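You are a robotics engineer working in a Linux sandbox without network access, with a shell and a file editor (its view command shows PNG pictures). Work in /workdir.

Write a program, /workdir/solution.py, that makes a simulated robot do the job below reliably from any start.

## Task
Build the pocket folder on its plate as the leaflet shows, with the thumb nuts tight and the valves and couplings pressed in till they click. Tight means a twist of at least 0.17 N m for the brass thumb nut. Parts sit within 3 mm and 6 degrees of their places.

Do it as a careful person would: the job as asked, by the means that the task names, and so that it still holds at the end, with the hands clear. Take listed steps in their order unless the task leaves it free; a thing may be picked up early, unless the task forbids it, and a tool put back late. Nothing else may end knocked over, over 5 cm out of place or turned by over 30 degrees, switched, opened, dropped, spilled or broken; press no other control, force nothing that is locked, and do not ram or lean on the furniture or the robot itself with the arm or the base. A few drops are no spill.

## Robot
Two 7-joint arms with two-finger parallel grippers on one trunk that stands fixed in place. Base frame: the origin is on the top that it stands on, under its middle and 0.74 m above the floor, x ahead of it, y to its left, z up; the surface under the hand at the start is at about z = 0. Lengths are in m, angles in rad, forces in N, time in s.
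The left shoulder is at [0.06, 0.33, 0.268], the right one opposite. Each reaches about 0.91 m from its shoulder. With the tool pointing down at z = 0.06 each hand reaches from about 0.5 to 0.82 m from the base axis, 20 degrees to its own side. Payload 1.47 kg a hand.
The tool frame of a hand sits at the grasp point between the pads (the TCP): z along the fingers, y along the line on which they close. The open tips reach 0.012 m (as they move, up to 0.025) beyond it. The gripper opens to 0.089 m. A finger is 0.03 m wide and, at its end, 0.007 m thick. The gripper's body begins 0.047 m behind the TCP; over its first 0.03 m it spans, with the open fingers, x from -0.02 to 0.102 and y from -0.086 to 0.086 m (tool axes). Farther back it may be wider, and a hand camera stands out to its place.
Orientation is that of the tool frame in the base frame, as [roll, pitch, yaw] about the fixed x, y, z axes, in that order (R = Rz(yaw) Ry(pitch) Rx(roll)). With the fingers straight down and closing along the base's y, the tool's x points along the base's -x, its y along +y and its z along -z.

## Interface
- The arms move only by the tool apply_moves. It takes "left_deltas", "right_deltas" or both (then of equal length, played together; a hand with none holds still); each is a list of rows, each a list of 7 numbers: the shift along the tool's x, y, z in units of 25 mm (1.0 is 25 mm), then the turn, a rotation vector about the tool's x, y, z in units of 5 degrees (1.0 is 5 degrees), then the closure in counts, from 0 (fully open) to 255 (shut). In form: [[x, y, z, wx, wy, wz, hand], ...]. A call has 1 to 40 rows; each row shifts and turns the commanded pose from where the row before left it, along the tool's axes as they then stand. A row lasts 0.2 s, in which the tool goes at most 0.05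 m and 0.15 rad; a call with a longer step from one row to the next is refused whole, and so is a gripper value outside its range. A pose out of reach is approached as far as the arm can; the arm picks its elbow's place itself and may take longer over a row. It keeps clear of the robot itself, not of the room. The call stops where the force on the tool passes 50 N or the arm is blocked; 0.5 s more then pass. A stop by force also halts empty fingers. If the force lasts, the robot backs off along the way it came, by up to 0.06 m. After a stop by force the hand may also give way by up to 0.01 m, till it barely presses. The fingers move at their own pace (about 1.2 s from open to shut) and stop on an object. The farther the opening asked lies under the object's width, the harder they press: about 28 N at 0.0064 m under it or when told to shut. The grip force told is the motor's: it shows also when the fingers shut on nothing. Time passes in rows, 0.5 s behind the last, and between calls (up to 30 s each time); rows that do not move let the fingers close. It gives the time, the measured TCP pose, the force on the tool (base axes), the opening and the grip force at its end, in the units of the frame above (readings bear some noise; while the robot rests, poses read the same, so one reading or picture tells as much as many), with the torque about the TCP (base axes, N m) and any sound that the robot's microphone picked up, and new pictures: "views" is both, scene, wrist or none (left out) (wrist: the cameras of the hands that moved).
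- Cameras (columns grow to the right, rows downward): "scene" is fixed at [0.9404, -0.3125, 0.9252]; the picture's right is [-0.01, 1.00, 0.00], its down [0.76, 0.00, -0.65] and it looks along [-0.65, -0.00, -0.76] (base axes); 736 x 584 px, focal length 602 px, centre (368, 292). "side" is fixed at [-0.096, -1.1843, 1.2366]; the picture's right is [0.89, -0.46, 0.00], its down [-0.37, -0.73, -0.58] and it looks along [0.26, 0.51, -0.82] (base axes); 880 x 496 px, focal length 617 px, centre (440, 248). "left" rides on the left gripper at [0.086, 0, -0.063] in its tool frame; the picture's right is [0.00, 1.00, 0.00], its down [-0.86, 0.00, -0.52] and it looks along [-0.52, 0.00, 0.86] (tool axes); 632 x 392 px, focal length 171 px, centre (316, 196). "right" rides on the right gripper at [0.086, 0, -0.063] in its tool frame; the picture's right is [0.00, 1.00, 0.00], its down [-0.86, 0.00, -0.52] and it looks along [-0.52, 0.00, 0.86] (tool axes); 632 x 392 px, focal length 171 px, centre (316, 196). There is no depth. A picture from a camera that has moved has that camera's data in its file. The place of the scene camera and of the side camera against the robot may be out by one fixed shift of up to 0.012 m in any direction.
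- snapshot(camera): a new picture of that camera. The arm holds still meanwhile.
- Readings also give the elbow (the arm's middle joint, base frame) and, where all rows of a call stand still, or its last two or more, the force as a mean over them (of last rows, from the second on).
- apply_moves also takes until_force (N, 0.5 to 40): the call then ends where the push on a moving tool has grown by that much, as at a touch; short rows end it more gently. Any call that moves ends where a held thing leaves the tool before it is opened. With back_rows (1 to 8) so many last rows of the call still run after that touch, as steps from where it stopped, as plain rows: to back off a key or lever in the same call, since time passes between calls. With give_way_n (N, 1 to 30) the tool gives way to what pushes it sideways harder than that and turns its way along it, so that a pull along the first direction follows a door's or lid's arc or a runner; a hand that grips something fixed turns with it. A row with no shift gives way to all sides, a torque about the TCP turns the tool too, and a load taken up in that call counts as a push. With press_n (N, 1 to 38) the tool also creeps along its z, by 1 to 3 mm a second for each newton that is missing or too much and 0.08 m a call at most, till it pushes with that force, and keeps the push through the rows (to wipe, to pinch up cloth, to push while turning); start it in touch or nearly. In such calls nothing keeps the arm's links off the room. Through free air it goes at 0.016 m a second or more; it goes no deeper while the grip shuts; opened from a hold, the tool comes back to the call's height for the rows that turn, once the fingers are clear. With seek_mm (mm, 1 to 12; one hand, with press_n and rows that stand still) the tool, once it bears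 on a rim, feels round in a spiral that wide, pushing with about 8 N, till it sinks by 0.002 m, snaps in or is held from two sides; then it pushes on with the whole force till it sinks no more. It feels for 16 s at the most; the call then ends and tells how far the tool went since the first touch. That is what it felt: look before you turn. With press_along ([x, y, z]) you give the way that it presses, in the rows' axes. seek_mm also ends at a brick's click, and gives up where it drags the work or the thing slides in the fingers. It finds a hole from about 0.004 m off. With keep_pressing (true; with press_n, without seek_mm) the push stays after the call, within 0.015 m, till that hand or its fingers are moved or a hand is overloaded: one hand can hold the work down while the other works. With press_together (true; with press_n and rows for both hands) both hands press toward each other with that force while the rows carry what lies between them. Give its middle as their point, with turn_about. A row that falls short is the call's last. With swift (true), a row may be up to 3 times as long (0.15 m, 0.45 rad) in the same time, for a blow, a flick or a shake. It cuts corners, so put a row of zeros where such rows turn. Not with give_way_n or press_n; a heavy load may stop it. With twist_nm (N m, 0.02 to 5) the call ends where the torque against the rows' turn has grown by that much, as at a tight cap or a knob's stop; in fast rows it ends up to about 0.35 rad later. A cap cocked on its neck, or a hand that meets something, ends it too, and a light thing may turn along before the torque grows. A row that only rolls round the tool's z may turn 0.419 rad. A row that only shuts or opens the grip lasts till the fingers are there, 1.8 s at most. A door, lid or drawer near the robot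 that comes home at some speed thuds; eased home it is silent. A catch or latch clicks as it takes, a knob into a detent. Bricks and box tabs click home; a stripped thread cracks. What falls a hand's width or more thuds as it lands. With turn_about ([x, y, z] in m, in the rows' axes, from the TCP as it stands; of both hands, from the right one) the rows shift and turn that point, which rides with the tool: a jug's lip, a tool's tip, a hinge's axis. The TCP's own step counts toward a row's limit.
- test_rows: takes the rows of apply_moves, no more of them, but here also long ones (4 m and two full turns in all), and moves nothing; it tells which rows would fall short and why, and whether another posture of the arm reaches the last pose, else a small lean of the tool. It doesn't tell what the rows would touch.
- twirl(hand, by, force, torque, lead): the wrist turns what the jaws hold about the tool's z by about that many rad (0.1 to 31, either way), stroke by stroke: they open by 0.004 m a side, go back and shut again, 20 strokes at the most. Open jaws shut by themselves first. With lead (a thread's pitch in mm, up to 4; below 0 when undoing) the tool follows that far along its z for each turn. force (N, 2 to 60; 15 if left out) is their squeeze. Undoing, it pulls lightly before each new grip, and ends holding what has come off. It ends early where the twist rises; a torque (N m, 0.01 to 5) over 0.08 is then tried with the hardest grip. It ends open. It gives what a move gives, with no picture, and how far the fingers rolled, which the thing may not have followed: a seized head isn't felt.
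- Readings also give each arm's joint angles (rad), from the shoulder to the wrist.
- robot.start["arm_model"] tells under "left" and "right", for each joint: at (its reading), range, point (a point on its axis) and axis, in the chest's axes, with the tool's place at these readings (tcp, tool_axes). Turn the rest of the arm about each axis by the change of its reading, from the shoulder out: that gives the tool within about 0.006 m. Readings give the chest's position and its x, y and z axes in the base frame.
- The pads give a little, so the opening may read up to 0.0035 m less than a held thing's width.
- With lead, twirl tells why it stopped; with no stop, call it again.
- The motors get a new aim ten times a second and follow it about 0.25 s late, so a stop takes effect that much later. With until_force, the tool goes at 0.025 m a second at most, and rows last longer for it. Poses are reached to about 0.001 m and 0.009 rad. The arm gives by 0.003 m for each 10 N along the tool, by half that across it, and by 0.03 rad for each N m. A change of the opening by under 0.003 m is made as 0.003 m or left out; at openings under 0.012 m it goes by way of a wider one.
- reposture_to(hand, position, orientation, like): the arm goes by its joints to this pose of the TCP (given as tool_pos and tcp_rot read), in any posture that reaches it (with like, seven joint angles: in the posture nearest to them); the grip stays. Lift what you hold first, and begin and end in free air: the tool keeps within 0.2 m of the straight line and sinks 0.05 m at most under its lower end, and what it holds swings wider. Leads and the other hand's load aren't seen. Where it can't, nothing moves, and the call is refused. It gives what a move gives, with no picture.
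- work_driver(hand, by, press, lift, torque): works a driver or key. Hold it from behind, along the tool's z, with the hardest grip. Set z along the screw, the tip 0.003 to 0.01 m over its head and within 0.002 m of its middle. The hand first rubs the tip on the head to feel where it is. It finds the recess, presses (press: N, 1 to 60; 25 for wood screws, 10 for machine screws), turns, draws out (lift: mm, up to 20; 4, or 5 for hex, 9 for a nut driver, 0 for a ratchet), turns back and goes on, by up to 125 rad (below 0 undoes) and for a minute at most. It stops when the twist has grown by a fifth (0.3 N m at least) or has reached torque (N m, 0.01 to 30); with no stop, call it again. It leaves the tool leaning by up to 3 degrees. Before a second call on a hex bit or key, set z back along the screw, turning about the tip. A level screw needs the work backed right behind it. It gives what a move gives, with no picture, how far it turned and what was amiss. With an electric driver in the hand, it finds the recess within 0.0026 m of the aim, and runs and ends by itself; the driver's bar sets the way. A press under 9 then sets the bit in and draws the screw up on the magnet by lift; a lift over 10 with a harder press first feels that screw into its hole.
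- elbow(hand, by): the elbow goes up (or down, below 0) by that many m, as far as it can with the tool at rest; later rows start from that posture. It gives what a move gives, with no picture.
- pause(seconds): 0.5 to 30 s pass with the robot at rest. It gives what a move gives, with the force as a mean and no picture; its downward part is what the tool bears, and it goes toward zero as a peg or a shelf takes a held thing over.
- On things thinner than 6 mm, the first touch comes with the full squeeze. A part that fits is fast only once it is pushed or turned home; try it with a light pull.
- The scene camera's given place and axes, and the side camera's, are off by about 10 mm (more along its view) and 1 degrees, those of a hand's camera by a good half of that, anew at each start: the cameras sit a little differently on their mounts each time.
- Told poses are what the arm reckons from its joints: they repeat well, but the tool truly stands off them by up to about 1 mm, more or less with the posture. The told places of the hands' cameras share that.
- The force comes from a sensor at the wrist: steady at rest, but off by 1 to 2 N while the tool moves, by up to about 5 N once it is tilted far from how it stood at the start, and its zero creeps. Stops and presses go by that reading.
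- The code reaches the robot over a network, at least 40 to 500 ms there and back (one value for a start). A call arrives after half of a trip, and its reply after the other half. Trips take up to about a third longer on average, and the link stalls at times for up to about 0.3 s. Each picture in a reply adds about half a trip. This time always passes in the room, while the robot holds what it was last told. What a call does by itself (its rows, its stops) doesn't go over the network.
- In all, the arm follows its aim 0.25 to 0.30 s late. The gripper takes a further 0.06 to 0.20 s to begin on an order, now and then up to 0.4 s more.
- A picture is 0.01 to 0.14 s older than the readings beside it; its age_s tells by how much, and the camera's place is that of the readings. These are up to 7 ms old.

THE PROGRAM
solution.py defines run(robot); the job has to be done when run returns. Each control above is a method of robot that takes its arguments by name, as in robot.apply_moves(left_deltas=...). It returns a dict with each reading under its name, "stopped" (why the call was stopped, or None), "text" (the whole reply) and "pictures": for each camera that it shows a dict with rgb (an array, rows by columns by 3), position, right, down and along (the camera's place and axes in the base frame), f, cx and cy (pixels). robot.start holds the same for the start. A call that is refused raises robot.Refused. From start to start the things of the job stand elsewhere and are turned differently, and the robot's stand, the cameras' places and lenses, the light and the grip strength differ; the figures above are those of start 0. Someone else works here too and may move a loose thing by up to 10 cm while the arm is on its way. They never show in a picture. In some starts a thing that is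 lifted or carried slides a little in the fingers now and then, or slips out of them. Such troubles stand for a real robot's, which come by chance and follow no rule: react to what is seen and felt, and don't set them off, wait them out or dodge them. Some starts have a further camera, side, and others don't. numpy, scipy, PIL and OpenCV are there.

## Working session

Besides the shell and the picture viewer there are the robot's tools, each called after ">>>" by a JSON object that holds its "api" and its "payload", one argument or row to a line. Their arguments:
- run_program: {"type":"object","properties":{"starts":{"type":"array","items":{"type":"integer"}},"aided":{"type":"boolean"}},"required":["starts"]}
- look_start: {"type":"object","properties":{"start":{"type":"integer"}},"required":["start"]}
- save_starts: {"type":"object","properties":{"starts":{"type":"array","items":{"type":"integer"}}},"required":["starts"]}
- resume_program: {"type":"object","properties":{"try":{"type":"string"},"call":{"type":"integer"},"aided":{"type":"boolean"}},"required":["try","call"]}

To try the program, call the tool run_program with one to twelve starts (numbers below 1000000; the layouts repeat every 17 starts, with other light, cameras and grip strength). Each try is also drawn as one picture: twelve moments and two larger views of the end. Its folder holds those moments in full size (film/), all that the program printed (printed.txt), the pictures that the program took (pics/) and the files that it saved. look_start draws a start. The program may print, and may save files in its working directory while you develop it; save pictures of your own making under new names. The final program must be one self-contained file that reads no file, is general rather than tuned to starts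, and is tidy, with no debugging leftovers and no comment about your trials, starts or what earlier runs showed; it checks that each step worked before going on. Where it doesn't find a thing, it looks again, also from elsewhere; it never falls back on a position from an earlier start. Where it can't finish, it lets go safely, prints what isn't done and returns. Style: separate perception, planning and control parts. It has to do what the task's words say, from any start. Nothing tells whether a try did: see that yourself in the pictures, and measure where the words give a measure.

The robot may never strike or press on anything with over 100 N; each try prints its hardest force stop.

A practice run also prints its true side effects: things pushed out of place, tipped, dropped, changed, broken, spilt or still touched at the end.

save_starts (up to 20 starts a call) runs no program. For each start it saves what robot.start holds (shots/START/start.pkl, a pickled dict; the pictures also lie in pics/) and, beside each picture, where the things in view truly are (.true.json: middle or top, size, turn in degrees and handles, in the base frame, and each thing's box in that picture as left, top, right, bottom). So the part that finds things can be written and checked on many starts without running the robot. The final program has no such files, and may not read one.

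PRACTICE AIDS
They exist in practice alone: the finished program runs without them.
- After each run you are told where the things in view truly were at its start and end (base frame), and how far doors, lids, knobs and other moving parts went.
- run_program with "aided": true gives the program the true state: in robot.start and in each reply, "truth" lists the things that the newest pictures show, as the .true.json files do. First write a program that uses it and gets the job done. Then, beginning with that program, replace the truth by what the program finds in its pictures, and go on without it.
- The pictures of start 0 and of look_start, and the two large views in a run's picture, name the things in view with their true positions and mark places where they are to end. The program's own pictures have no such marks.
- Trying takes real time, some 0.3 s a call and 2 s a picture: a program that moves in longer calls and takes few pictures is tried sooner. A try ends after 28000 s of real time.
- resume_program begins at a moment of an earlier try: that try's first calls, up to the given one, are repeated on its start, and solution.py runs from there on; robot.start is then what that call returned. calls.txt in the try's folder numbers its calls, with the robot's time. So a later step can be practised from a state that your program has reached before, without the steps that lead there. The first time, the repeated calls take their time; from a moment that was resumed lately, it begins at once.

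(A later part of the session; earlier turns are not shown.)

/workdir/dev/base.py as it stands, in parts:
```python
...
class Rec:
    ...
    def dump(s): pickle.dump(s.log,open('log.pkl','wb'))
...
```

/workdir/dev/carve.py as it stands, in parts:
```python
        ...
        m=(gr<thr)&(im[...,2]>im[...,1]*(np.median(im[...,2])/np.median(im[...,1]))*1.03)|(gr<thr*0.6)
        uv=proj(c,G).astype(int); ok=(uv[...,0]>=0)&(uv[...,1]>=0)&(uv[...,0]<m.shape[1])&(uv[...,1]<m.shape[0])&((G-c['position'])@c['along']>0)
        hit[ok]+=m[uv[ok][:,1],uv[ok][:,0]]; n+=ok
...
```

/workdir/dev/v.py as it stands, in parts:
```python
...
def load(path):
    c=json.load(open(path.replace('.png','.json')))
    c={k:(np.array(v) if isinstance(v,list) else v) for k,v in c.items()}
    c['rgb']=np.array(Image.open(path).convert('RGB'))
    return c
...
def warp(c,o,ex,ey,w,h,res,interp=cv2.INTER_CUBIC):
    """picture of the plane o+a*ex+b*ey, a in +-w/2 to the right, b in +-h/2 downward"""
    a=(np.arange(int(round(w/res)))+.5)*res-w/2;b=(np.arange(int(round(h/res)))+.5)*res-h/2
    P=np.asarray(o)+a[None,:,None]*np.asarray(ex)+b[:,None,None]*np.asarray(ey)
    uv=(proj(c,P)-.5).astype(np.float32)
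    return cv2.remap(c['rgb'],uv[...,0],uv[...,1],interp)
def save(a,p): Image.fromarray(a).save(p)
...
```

View /workdir/pics/a.png

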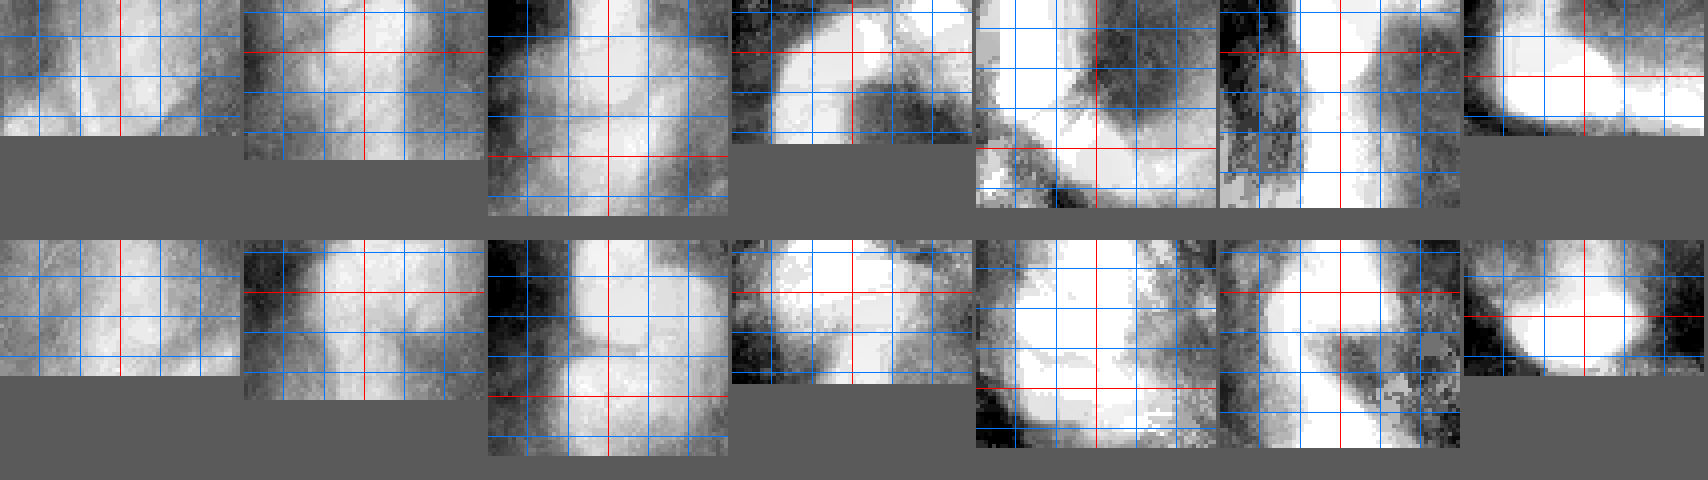

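View /workdir/pics/b.png

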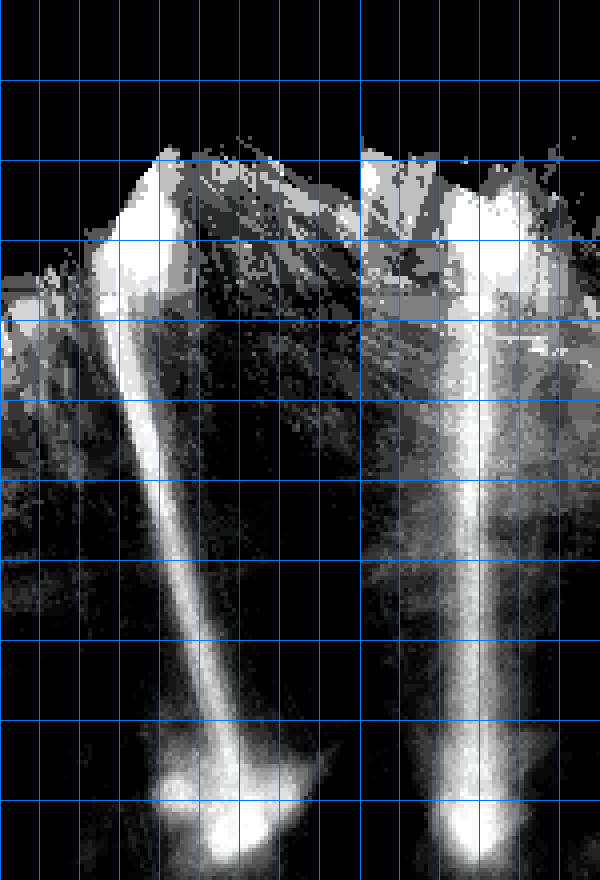

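```bash
cd /workdir; python3 -c "
import sys,pickle; sys.path.insert(0,'dev')
from v import *
L=pickle.load(open('runs/004_start3/log.pkl','rb'))
a=warp(L[2]['pic'],[0.32,0.2,0.012],[0,-1,0],[-1,0,0],0.42,0.34,0.0004)
a=warp(L[0]['pic'],[0.32,0.2,0.012],[0,-1,0],[-1,0,0],0.42,0.34,0.0004)
b=np.mean([warp(L[i]['pic'],[0.32,0.2,0.012],[0,-1,0],[-1,0,0],0.42,0.34,0.0004) for i in (1,5,7,10)],0).astype(np.uint8)
save(np.hstack([a,b]),'pics/a.png')
"
```

```text
(no output)
```

View /workdir/pics/a.png

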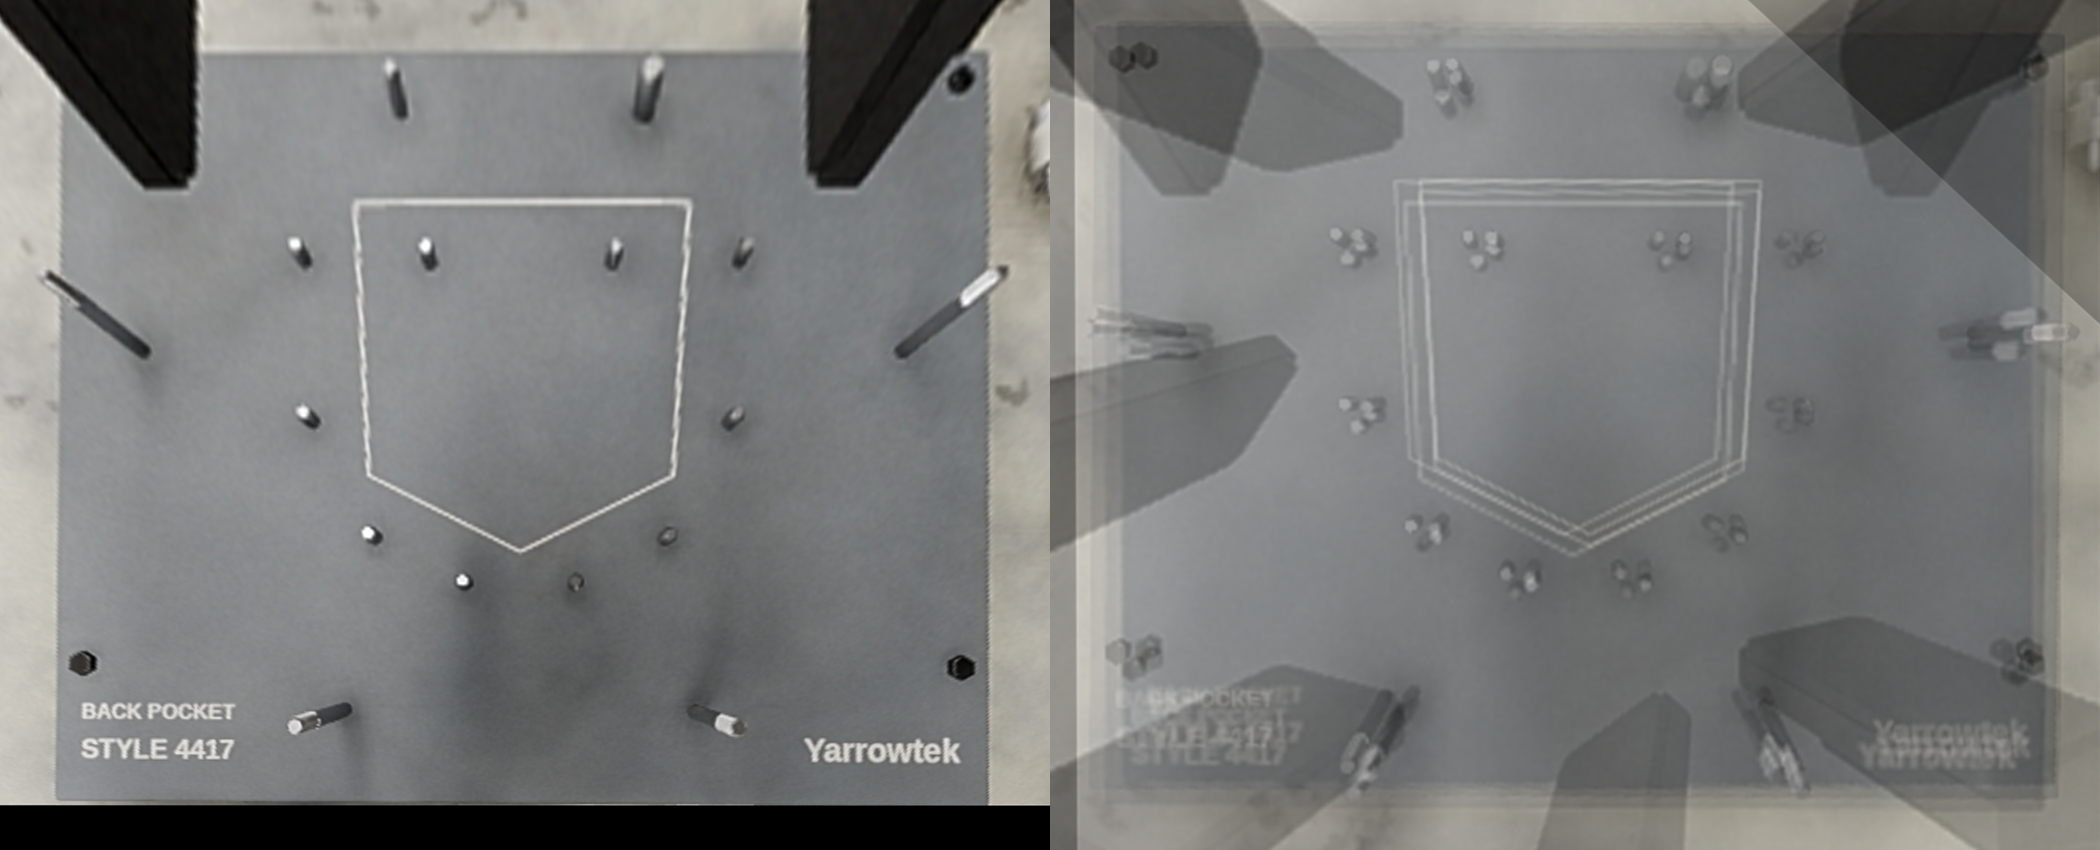

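```bash
mkdir -p /workdir/src; cd /workdir; cat > src/a_geometry.py <<'EOF'
"""Builds the pocket folder on its plate, step by step as the leaflet shows.

The file has six parts: geometry, models of the things, perception, planning,
control and the job itself.  Poses are 4 x 4 matrices, lengths are in metres.
"""

import itertools

import cv2
import numpy as np
from scipy import ndimage
from scipy.spatial.transform import Rotation

MM = 0.001
DEG = np.pi / 180
X, Y, Z = np.eye(3)


# =============================================================================
# Geometry
# =============================================================================

def frame(rotation=np.eye(3), position=(0, 0, 0)):
    pose = np.eye(4)
    pose[:3, :3] = rotation
    pose[:3, 3] = position
    return pose


def shift(vector):
    return frame(position=vector)


def turn(axis, angle):
    return frame(Rotation.from_rotvec(np.asarray(axis, float) * angle).as_matrix())


def planar(x, y, yaw, z=0.0):
    return shift((x, y, z)) @ turn(Z, yaw)


def twist(six):
    """The pose of a small shift (first three numbers) and turn (last three)."""
    return frame(Rotation.from_rotvec(six[3:]).as_matrix(), six[:3])


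def untwist(pose):
    return np.r_[pose[:3, 3], Rotation.from_matrix(pose[:3, :3]).as_rotvec()]


def inverse(pose):
    return frame(pose[:3, :3].T, -pose[:3, :3].T @ pose[:3, 3])


def carry(pose, points):
    return np.asarray(points) @ pose[:3, :3].T + pose[:3, 3]


def place_of(pose):
    return pose[:3, 3]


def heading(vector):
    return np.arctan2(vector[1], vector[0])


def wrap(angle):
    return (angle + np.pi) % (2 * np.pi) - np.pi


def length(vectors):
    return np.linalg.norm(vectors, axis=-1)


def unit(vectors):
    vectors = np.asarray(vectors, float)
    return vectors / np.maximum(length(vectors), 1e-12)[..., None]


def lean_of(pose):
    """The angle between a pose's z axis and the vertical."""
    return np.arccos(np.clip(pose[2, 2], -1, 1))


def rectangle(x0, x1, y0, y1):
    return np.array([(x0, y0), (x1, y0), (x1, y1), (x0, y1)], float)


def circle(radius, centre=(0, 0), corners=20):
    angles = np.arange(corners) * 2 * np.pi / corners
    return np.c_[np.cos(angles), np.sin(angles)] * radius + centre


def mirrored(half):
    """Closes the y > 0 half of an outline, given counter-clockwise."""
    return np.array(list(half) + [(x, -y) for x, y in reversed(half) if y], float)


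class Shape:
    """A thing's form: convex solids, and points on the edges a camera can see.

    The building methods take millimetres.  A weight tells how well an edge
    shows in pictures; edges of weight 0 only hide what lies behind them.
    """

    def __init__(self, spacing=1.5):
        self.spacing = spacing
        self.solids = []
        self._rows = []

    def _edge(self, a, b, face_a, face_b, sharp, weight, painted=False):
        if weight:
            count = max(1, round(length(b - a) / self.spacing + 0.013))
            for share in (np.arange(count) + 0.5) / count:
                self._rows.append(np.r_[(a + share * (b - a)) * MM, unit(b - a),
                                        face_a, face_b, sharp, weight, painted])

    def loft(self, lower, upper, z0, z1, weight=1.0, rims=(1, 1), at=np.eye(4)):
        """A solid between two counter-clockwise outlines; rims weigh their creases."""
        low = carry(at, np.c_[lower, np.full(len(lower), z0)])
        high = carry(at, np.c_[upper, np.full(len(upper), z1)])
        up = at[:3, 2]
        sides = unit(np.cross(np.roll(low, -1, 0) - low, high - low))
        for i, side in enumerate(sides):
            j = (i + 1) % len(sides)
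            sharp = side @ sides[j] < 0.7
            self._edge(low[j], high[j], side, sides[j], 0.3 * sharp, weight)
            if rims[0] is not None:
                self._edge(low[i], low[j], side, -up, rims[0], weight)
            if rims[1] is not None:
                self._edge(high[i], high[j], side, up, rims[1], weight)
        normals = np.vstack([sides, -up, up])
        through = np.vstack([low, low[0], high[0]]) * MM
        corners = np.vstack([low, high]) * MM
        middle = corners.mean(0)
        self.solids.append((normals, (normals * through).sum(1), corners,
                            middle, length(corners - middle).max()))
        return self

    def prism(self, outline, z0, z1, **options):
        return self.loft(outline, outline, z0, z1, **options)

    def lathe(self, profile, centre=(0, 0), corners=20, **options):
        """A solid of revolution from (radius, z) pairs with z rising."""
        for (r0, z0), (r1, z1) in zip(profile, profile[1:]):
            if z1 > z0:
                self.loft(circle(r0, centre, corners), circle(r1, centre, corners),
                          z0, z1, **options)
        return self

    def mark(self, outline, z, weight=1.0, painted=False, at=np.eye(4)):
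        """The rim of a hole, the border of a patch or a painted line on a top face."""
        points = carry(at, np.c_[outline, np.full(len(outline), z)])
        for a, b in zip(points, np.roll(points, -1, 0)):
            self._edge(a, b, at[:3, 2], at[:3, 2], 1, weight, painted)
        return self

    def done(self):
        rows = np.array(self._rows).reshape(-1, 15)
        self.points, self.tangents = rows[:, :3], rows[:, 3:6]
        self._face_a, self._face_b = rows[:, 6:9], rows[:, 9:12]
        self._sharp, self._weight = rows[:, 12], rows[:, 13]
        self.painted = rows[:, 14] > 0
        self.corners = np.vstack([solid[2] for solid in self.solids])
        self.middle = (self.corners.min(0) + self.corners.max(0)) / 2
        self.radius = length(self.corners - self.middle).max()
        return self

    def hides(self, eye, points, grown=-0.15 * MM):
        """Which points this shape hides from the eye, both in its own frame."""
        hidden = np.zeros(len(points), bool)
        rays = eye - points
        spans = (rays ** 2).sum(1)
        for normals, offsets, _, middle, radius in self.solids:
            share = np.clip(((middle - points) * rays).sum(1) / spans, 0, 1)
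            near = np.flatnonzero(~hidden & (length(points + share[:, None] * rays - middle)
                                             < radius + grown))
            if len(near):
                slope = rays[near] @ normals.T
                slope[np.abs(slope) < 1e-12] = 1e-12
                cut = (offsets + grown - points[near] @ normals.T) / slope
                enter = np.where(slope < 0, cut, 0).max(1)
                leave = np.where(slope > 0, cut, 1).min(1)
                hidden[near] = np.maximum(enter, 0) < np.minimum(leave, 1)
        return hidden

    def edges_from(self, eye):
        """Indices and weights of the edge points that show from the eye."""
        rays = eye - self.points
        front_a = (rays * self._face_a).sum(1) > 0
        front_b = (rays * self._face_b).sum(1) > 0
        weights = self._weight * np.where(front_a != front_b, 1, self._sharp * front_a)
        index = np.flatnonzero(weights)
        index = index[~self.hides(eye, self.points[index])]
        return index, weights[index]
EOF
cat > dev/core.py <<'EOF'
import pickle,sys
exec(open('/workdir/src/a_geometry.py').read())
from PIL import Image
np.set_printoptions(precision=4,suppress=True,linewidth=200)
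def save(a,p): Image.fromarray(np.clip(a,0,255).astype(np.uint8)).save(p)
class V:
    def __init__(s,pic):
        s.rgb=pic['rgb']; s.im=pic['rgb'].astype(np.float32)
        u,_,vt=np.linalg.svd(np.column_stack([pic['right'],pic['down'],pic['along']]))
        s.told=frame(u@vt,pic['position']); s.pose=s.told.copy(); s.f=pic['f']; s.c=np.array([pic['cx'],pic['cy']])
        g=s.im.mean(2); dark=(g<0.22*np.percentile(g,85)).astype(np.uint8); lab,n=ndimage.label(dark); ids=np.unique(lab[330:]); m=np.isin(lab,ids[ids>0]); m[345:]=True
        s.block=ndimage.binary_dilation(m,iterations=5)
    def project(s,P,pose=None):
        L=carry(inverse(s.pose if pose is None else pose),P); return s.c+s.f*L[...,:2]/L[...,2:]
    def sample(s,uv):
        return cv2.remap(s.im,(uv-0.5).astype(np.float32),None,cv2.INTER_CUBIC,borderMode=cv2.BORDER_REPLICATE)
def hits(v,shape,T,reach,minc=6):
    idx,w=shape.edges_from(carry(inverse(T),place_of(v.pose)))
    P=carry(T,shape.points[idx]); ok=carry(inverse(v.pose),P)[:,2]>0.02; idx,w,P=idx[ok],w[ok],P[ok]
    uv=v.project(P); t=v.project(P+1e-4*shape.tangents[idx]@T[:3,:3].T)-uv
    px=length(t)/1e-4*shape.spacing*MM; t=unit(t); n=t[:,::-1]*[1,-1]
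    H,W=v.block.shape; ok=(uv[:,0]>3)&(uv[:,1]>3)&(uv[:,0]<W-3)&(uv[:,1]<H-3); ok[ok]=~v.block[uv[ok,1].astype(int),uv[ok,0].astype(int)]
    idx,w,uv,t,n,px=[a[ok] for a in (idx,w,uv,t,n,px)]
    if not len(idx): return idx,w,uv,n
    s=np.arange(-reach-2,reach+2.01,0.25)
    prof=sum(v.sample(uv[:,None]+s[None,:,None]*n[:,None]+k*t[:,None]) for k in (-0.7,0,0.7))/3
    prof=ndimage.gaussian_filter1d(prof,1.5,axis=1)
    g=length(prof[:,10:-6]-prof[:,6:-10])/1.7; gr=prof.mean(2); r=gr[:,8:-8]-np.maximum(gr[:,:-16],gr[:,16:])*0-0.5*(gr[:,:-16]+gr[:,16:]); g=np.where(shape.painted[idx][:,None],r,g); s=s[8:-8]
    pk=(g[:,1:-1]>=g[:,:-2])&(g[:,1:-1]>g[:,2:])
    sc=np.where(pk,g[:,1:-1]*np.exp(-0.5*(s[1:-1]/(0.6*reach))**2),0); k=sc.argmax(1)+1; i=np.arange(len(k))
    a,b,c=g[i,k-1],g[i,k],g[i,k+1]; off=s[k]+0.25*0.5*(a-c)/np.minimum(a-2*b+c,-1e-6)
    ok=(sc.max(1)>0)&(b>minc)
    w=w*np.minimum(px,2)/2*np.minimum(b/20,1)
    return idx[ok],w[ok],(uv+off[:,None]*n)[ok],n[ok]
def overlay(v,items,C,size,n=400):
    a=unit(np.array(C)-place_of(v.pose)); up=Z if abs(a[2])<0.97 else v.pose[:3,1]; r=unit(np.cross(a,up)); d=np.cross(a,r)
    g=(np.arange(n)+.5)/n*size-size/2; im=np.clip(v.sample(v.project(C+g[None,:,None]*r+g[:,None,None]*d)),0,255).astype(np.uint8).copy()
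    D=length(C-place_of(v.pose))
    for shape,T in items:
        idx,w=shape.edges_from(carry(inverse(T),place_of(v.pose))); P=carry(T,shape.points[idx])-place_of(v.pose)
        for x,y in np.c_[P@r,P@d]/(P@a)[:,None]*D/size*n+n/2-.5:
            if 0<=x<n and 0<=y<n: cv2.circle(im,(int(x*16),int(y*16)),16,(255,0,255),-1,cv2.LINE_AA,4)
    return im
def gn(fun,x,prior_x,prior_s,eps,iters=3,c=0.6):
    for it in range(iters):
        r,w=fun(x); J=np.stack([(fun(x+np.eye(len(x))[k]*eps[k])[0]-r)/eps[k] for k in range(len(x))],1)
        W=w/(1+(r/c)**2)/0.5**2
        H=J.T@(J*W[:,None])+np.diag(1/prior_s**2); x=x-np.linalg.solve(H,J.T@(W*r)+(x-prior_x)/prior_s**2)
    return x,np.sqrt(np.diag(np.linalg.inv(H))),np.sqrt(np.average(np.minimum(r**2,1),weights=w))
EOF
cat > dev/ba_plate.py <<'EOF'
exec(open('/workdir/dev/core.py').read())
L=pickle.load(open('/workdir/runs/004_start3/log.pkl','rb'))[:18]
vs=[V(l['pic']) for l in L]
D=dict(hx=149.,hy=186.,top=12.,p0x=89.5,p0y=67.,p1x=-19.5,p1y=61.,p2x=-49.5)
def plate(d):
    s=Shape(4.).prism(rectangle(-d['hx'],d['hx'],-d['hy'],d['hy']),0,d['top'],rims=(None,0))
    s.mark(mirrored([(d['p0x'],d['p0y']),(d['p1x'],d['p1y']),(d['p2x'],0)]),d['top'],painted=True)
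    return s.done()
keys=list(D); nk=len(keys)
def unpack(x):
    d=dict(zip(keys,x[:nk])); T=planar(*x[nk:nk+3]); Xc=twist(x[nk+3:nk+9]); return d,T,Xc,x[nk+9:nk+12],x[nk+12:].reshape(-1,6)
x=np.r_[[D[k] for k in keys],0.32,0.2,0,np.zeros(9),np.zeros(6*len(vs))]
def run(x,sig_view,sig_dim,sig_k,reaches):
    ps=np.r_[np.full(nk,sig_dim),1,1,1,[0.01]*3,[0.02]*3,sig_k,np.tile([sig_view]*3+[sig_view*2]*3,len(vs))]; px=np.r_[[D[k] for k in keys],0.32,0.2,0,np.zeros(9+6*len(vs))]
    eps=np.r_[np.full(nk,1e-3),np.full(6+3,1e-6),[1e-3]*3,np.full(6*len(vs),1e-6)]
    cache={}
    def setup(x):
        d,T,Xc,K,E=unpack(x); k=tuple(x[:nk])
        if k not in cache: cache[k]=plate(d)
        for v,e in zip(vs,E): v.pose=v.told@twist(e)@Xc; v.f=171.2+K[0]; v.c=np.array([316,196])+K[1:]
        return cache[k],T
    for reach in reaches:
        s,T=setup(x); Hs=[hits(v,s,T,reach) for v in vs]
        def fun(x):
            s,T=setup(x)
            return np.concatenate([((v.project(carry(T,s.points[i]))-uv)*n).sum(1) for v,(i,w,uv,n) in zip(vs,Hs)]),np.concatenate([h[1] for h in Hs])
        x,sd,rms=gn(fun,x,px,ps,eps,2,max(0.5,reach/4))
        print(reach,rms,x[:nk+12])
    setup(x); return x,sd
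x,sd=run(x,1e-5,0.01,[1e-3]*3,[14,10,6,4])
x,sd=run(x,4e-4,3,[1e-3]*3,[3,2,2])
print(np.round(x[nk+12:].reshape(-1,6)*1000,2)); print(sd[:nk+12])
x2,sd=run(x,4e-4,3,[2]*3,[2,2]); print(sd[:nk+12])
print(np.round(x2[nk+12:].reshape(-1,6)*1000,2))
x,sd=run(x,4e-4,3,[1e-3]*3,[2])
pickle.dump((x,keys,[v.pose for v in vs]),open('/workdir/dev/ba_plate.pkl','wb'))
EOF
time python3 dev/ba_plate.py
```

```text
14 0.7417761373456819 [149.2446 185.7948  12.0163  89.4901  66.9538 -19.51    60.9393 -49.5177   0.3246   0.1994  -0.0002  -0.0038   0.0032   0.0037  -0.0055   0.0074  -0.0006  -0.0001  -0.0002   0.    ]
10 0.6082951289182388 [149.3022 185.7596  12.0155  89.4352  66.9475 -19.5208  60.9463 -49.5441   0.3249   0.1994   0.0011  -0.0038   0.0031   0.0039  -0.0064   0.0072  -0.0016  -0.0001  -0.0002  -0.0001]
6 0.6082886280689143 [149.2512 185.8009  12.0129  89.4499  66.9571 -19.514   60.9568 -49.5327   0.3248   0.1993   0.0012  -0.0038   0.003    0.0039  -0.0066   0.0072  -0.0017  -0.0001  -0.0002  -0.0001]
4 0.6049601935875644 [149.1838 185.8497  12.0111  89.4721  66.9682 -19.5056  60.9667 -49.5193   0.3247   0.1993   0.0012  -0.0038   0.003    0.0038  -0.0066   0.0071  -0.0019  -0.0001  -0.0001  -0.    ]
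3 0.30014772172921256 [149.3469 184.3768  12.2475  88.3209  66.3535 -20.2694  60.3404 -50.4609   0.3252   0.1996   0.0003  -0.0039   0.0031   0.0045  -0.0064   0.0078  -0.0011  -0.      -0.      -0.    ]
2 0.31593197222318514 [149.3183 184.2851  12.9051  88.2495  66.3212 -20.3151  60.2859 -50.4809   0.3252   0.1996   0.0003  -0.0039   0.0033   0.0039  -0.0065   0.0079  -0.0011  -0.      -0.      -0.    ]
2 0.3152144492496799 [149.3154 184.2801  12.9136  88.2482  66.3193 -20.318   60.2839 -50.4848   0.3252   0.1996   0.0003  -0.0039   0.0033   0.0039  -0.0065   0.0079  -0.001   -0.      -0.      -0.    ]
[[ 0.12  0.01 -0.19  0.55  0.36  0.3 ]
 [ 0.32  0.34  0.17  0.57  0.44 -0.38]
 [-0.1  -0.22 -0.55  0.43  0.24  0.51]
 [-0.18 -0.44 -0.   -0.87 -0.1   0.5 ]
 [-0.1  -0.27 -0.1  -0.37  0.08  0.85]
 [-0.03  0.13  0.55 -0.12  0.31  0.16]
 [-0.11 -0.23 -0.18 -1.35 -0.95 -0.77]
 [-0.08  0.25  0.4  -1.5   0.27 -0.73]
 [ 0.2   0.49  0.37 -1.35 -0.15 -0.04]
 [-0.14  0.06 -0.28  0.87 -0.9  -0.33]
 [ 0.05  0.14 -0.03  1.45 -0.34  0.16]
 [ 0.14 -0.27 -0.12 -0.82 -1.8  -0.28]
 [-0.34 -0.08  0.16  0.19  0.63  0.74]
 [ 0.08 -0.01  0.18  0.35 -0.11  0.67]
 [ 0.53 -0.09  0.33 -0.67  0.46  0.46]
 [-0.31  0.01 -0.31  1.76 -0.05 -1.01]
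 [-0.17 -0.08 -0.31  0.81  0.8  -1.28]
 [ 0.1   0.24 -0.09  0.07  0.83  0.47]]
[0.2066 0.2548 0.52   0.1256 0.1004 0.074  0.0919 0.0925 0.0001 0.0001 0.0011 0.0001 0.0003 0.0005 0.0002 0.0005 0.001  0.001  0.001  0.001 ]
2 0.3149281389382059 [149.4048 184.3939  12.8306  88.3     66.3598 -20.3307  60.3198 -50.5148   0.3252   0.1996   0.0003  -0.0039   0.0033   0.0041  -0.0059   0.0078  -0.001   -0.1914  -0.0572  -0.1253]
2 0.31550813497506985 [149.4071 184.3974  12.835   88.3007  66.3612 -20.3311  60.3203 -50.5156   0.3252   0.1996   0.0003  -0.0039   0.0033   0.0041  -0.0059   0.0078  -0.001   -0.1941  -0.0588  -0.1238]
[0.2303 0.2854 0.5296 0.1385 0.11   0.0758 0.0999 0.0987 0.0001 0.0001 0.0011 0.0001 0.0003 0.0005 0.0007 0.0005 0.001  0.2201 0.0798 0.133 ]
[[ 0.11 -0.   -0.18  0.61  0.36  0.33]
 [ 0.29  0.34  0.24  0.4   0.43 -0.41]
 [-0.09 -0.22 -0.57  0.63  0.19  0.55]
 [-0.19 -0.45 -0.01 -0.82 -0.08  0.47]
 [-0.09 -0.28 -0.12 -0.31  0.06  0.9 ]
 [-0.05  0.11  0.59 -0.35  0.33  0.15]
 [-0.11 -0.24 -0.2  -1.27 -0.97 -0.73]
 [-0.09  0.23  0.41 -1.65  0.29 -0.75]
 [ 0.2   0.48  0.36 -1.29 -0.1  -0.06]
 [-0.12  0.05 -0.3   0.93 -0.91 -0.29]
 [ 0.04  0.11  0.01  1.2  -0.31  0.12]
 [ 0.15 -0.28 -0.14 -0.76 -1.77 -0.31]
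 [-0.35 -0.06  0.14  0.21  0.62  0.72]
 [ 0.13  0.02  0.18  0.39 -0.11  0.67]
 [ 0.56 -0.06  0.32 -0.63  0.45  0.49]
 [-0.31  0.04 -0.32  1.8  -0.08 -0.99]
 [-0.18 -0.05 -0.32  0.82  0.79 -1.3 ]
 [ 0.12  0.28 -0.1   0.08  0.81  0.45]]
2 0.3149608723086537 [149.3137 184.2785  12.9145  88.247   66.3188 -20.3181  60.2831 -50.4852   0.3252   0.1996   0.0003  -0.0039   0.0033   0.0039  -0.0065   0.0079  -0.001   -0.      -0.      -0.    ]
real	0m4.022s
user	0m6.057s
sys	0m0.120s
```

```bash
cd /workdir; cat > dev/ba_pins.py <<'EOF'
exec(open('/workdir/dev/core.py').read())
L=pickle.load(open('/workdir/runs/004_start3/log.pkl','rb'))[:18]
vs=[V(l['pic']) for l in L]
xb,kb,poses=pickle.load(open('/workdir/dev/ba_plate.pkl','rb')); T=planar(*xb[8:11],z=xb[2]*MM)
for v,p in zip(vs,poses): v.pose=p
def pin(d): return Shape(1.).lathe([(d[2],0),(d[2],d[3]-d[4])],d[:2],rims=(0,0)).lathe([(d[2],d[3]-d[4]),(d[2]-d[5],d[3])],d[:2],rims=(0,1)).done()
ims=[]
for name,x,y,r,h in [('t',66,37,3,10),('l1',66,87,3,10),('l2',1.7,83.5,3,10),('s1',-44,58.5,3,10),('s2',-62,22.5,3,10),('m',124,48,3,18),('stud',29,149,3,46),('stud2',-113,68.5,3,46)]:
  for sg in (1,-1):
    p0=np.array([x,y*sg,r+(1.5 if name=='m' and sg<0 else 0),h,1.5,1.0]); p=p0.copy()
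    near=sorted(vs,key=lambda v:length(place_of(v.pose)-carry(T,[x*MM,y*sg*MM,0])))
    near=[v for v in near if len(hits(v,pin(p),T,2)[0])>10][:9]
    for reach in (3,2,1.5,1.5):
        s=pin(p); Hs=[hits(v,s,T,reach) for v in near]
        def fun(p):
            s2=pin(p)
            if len(s2.points)!=len(s.points): raise KeyError
            return np.concatenate([((v.project(carry(T,s2.points[i]))-uv)*n).sum(1) for v,(i,w,uv,n) in zip(near,Hs)]),np.concatenate([h[1] for h in Hs])
        try: p,sd,rms=gn(fun,p,p0,np.array([3,3,1,3,.5,.5]),np.full(6,1e-4),1)
        except KeyError: pass
    print(name,p,sd[:4],rms)
    if sg<0 or name=='m':
      for v in near[:1]: ims+= [overlay(v,[],carry(T,[p[0]*MM,p[1]*MM,p[3]/2*MM]),max(0.025,h*1.2*MM),280),overlay(v,[(pin(p),T)],carry(T,[p[0]*MM,p[1]*MM,p[3]/2*MM]),max(0.025,h*1.2*MM),280)]
save(np.vstack([np.hstack(ims[i:i+6]) for i in (0,6,12)]),'/workdir/pics/a.png')
EOF
time python3 dev/ba_pins.py
```

```text
t [64.7118 36.6643  2.3554  9.26    1.11    1.006 ] [0.0413 0.0336 0.0284 0.1631] 0.6138815202052749
t [ 64.7627 -36.2903   2.281    9.2941   1.0403   0.9761] [0.0497 0.0392 0.0331 0.1759] 0.6297582404663891
l1 [65.1527 86.2663  2.206   8.7782  0.1392  0.2999] [0.0352 0.0394 0.0278 0.0834] 0.6099417801625968
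l1 [ 65.2648 -86.1108   2.2165   8.9705   0.5253   0.6389] [0.0447 0.0559 0.0349 0.1102] 0.6821876892141778
l2 [ 1.3087 82.7251  2.4024  9.454   0.9029  0.6651] [0.0256 0.0372 0.0232 0.0959] 0.6091871111636151
l2 [  1.3028 -82.6748   2.4206   8.9456   0.5009   0.4955] [0.0311 0.0407 0.0256 0.0955] 0.6359115142337085
s1 [-44.9643  57.7346   2.1365   9.0091   0.4402   0.1885] [0.0363 0.0337 0.032  0.1395] 0.5596710689560256
s1 [-44.6602 -57.5595   2.478    9.2023   1.197    0.7298] [0.0352 0.0483 0.0317 0.1263] 0.569406218698454
s2 [-62.6398  22.0417   2.4586   8.8468   0.9395   0.5081] [0.032  0.031  0.0291 0.1236] 0.6063784044915393
s2 [-62.6924 -21.7689   2.5251   9.1633   1.3493   0.669 ] [0.0354 0.0351 0.0287 0.153 ] 0.6194609164517514
m [124.2638  48.3118   2.8272  16.1271   0.8279   0.9033] [0.0634 0.0289 0.0286 0.0744] 0.4540487844160603
m [124.2672 -47.9454   4.3656  16.2637   0.7495   0.945 ] [0.0553 0.0319 0.028  0.08  ] 0.46833014048592425
stud [ 29.1615 150.5354   2.8665  44.2382   1.4127   0.3585] [0.0198 0.0447 0.0173 0.3163] 0.42056356317254545
stud [  29.1815 -150.1495    2.9395   45.0093    1.8933    0.7515] [0.0182 0.0418 0.0159 0.1005] 0.38766307909647874
stud2 [-113.3324   69.3505    2.9105   45.044     1.7773    0.7768] [0.0224 0.0213 0.0146 0.0868] 0.5028992214449136
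stud2 [-113.3022  -68.9772    2.9096   44.8302    1.4133    1.3187] [0.0228 0.0243 0.0158 0.1276] 0.4270901919133278
real	0m7.764s
user	0m7.859s
sys	0m0.108s
```

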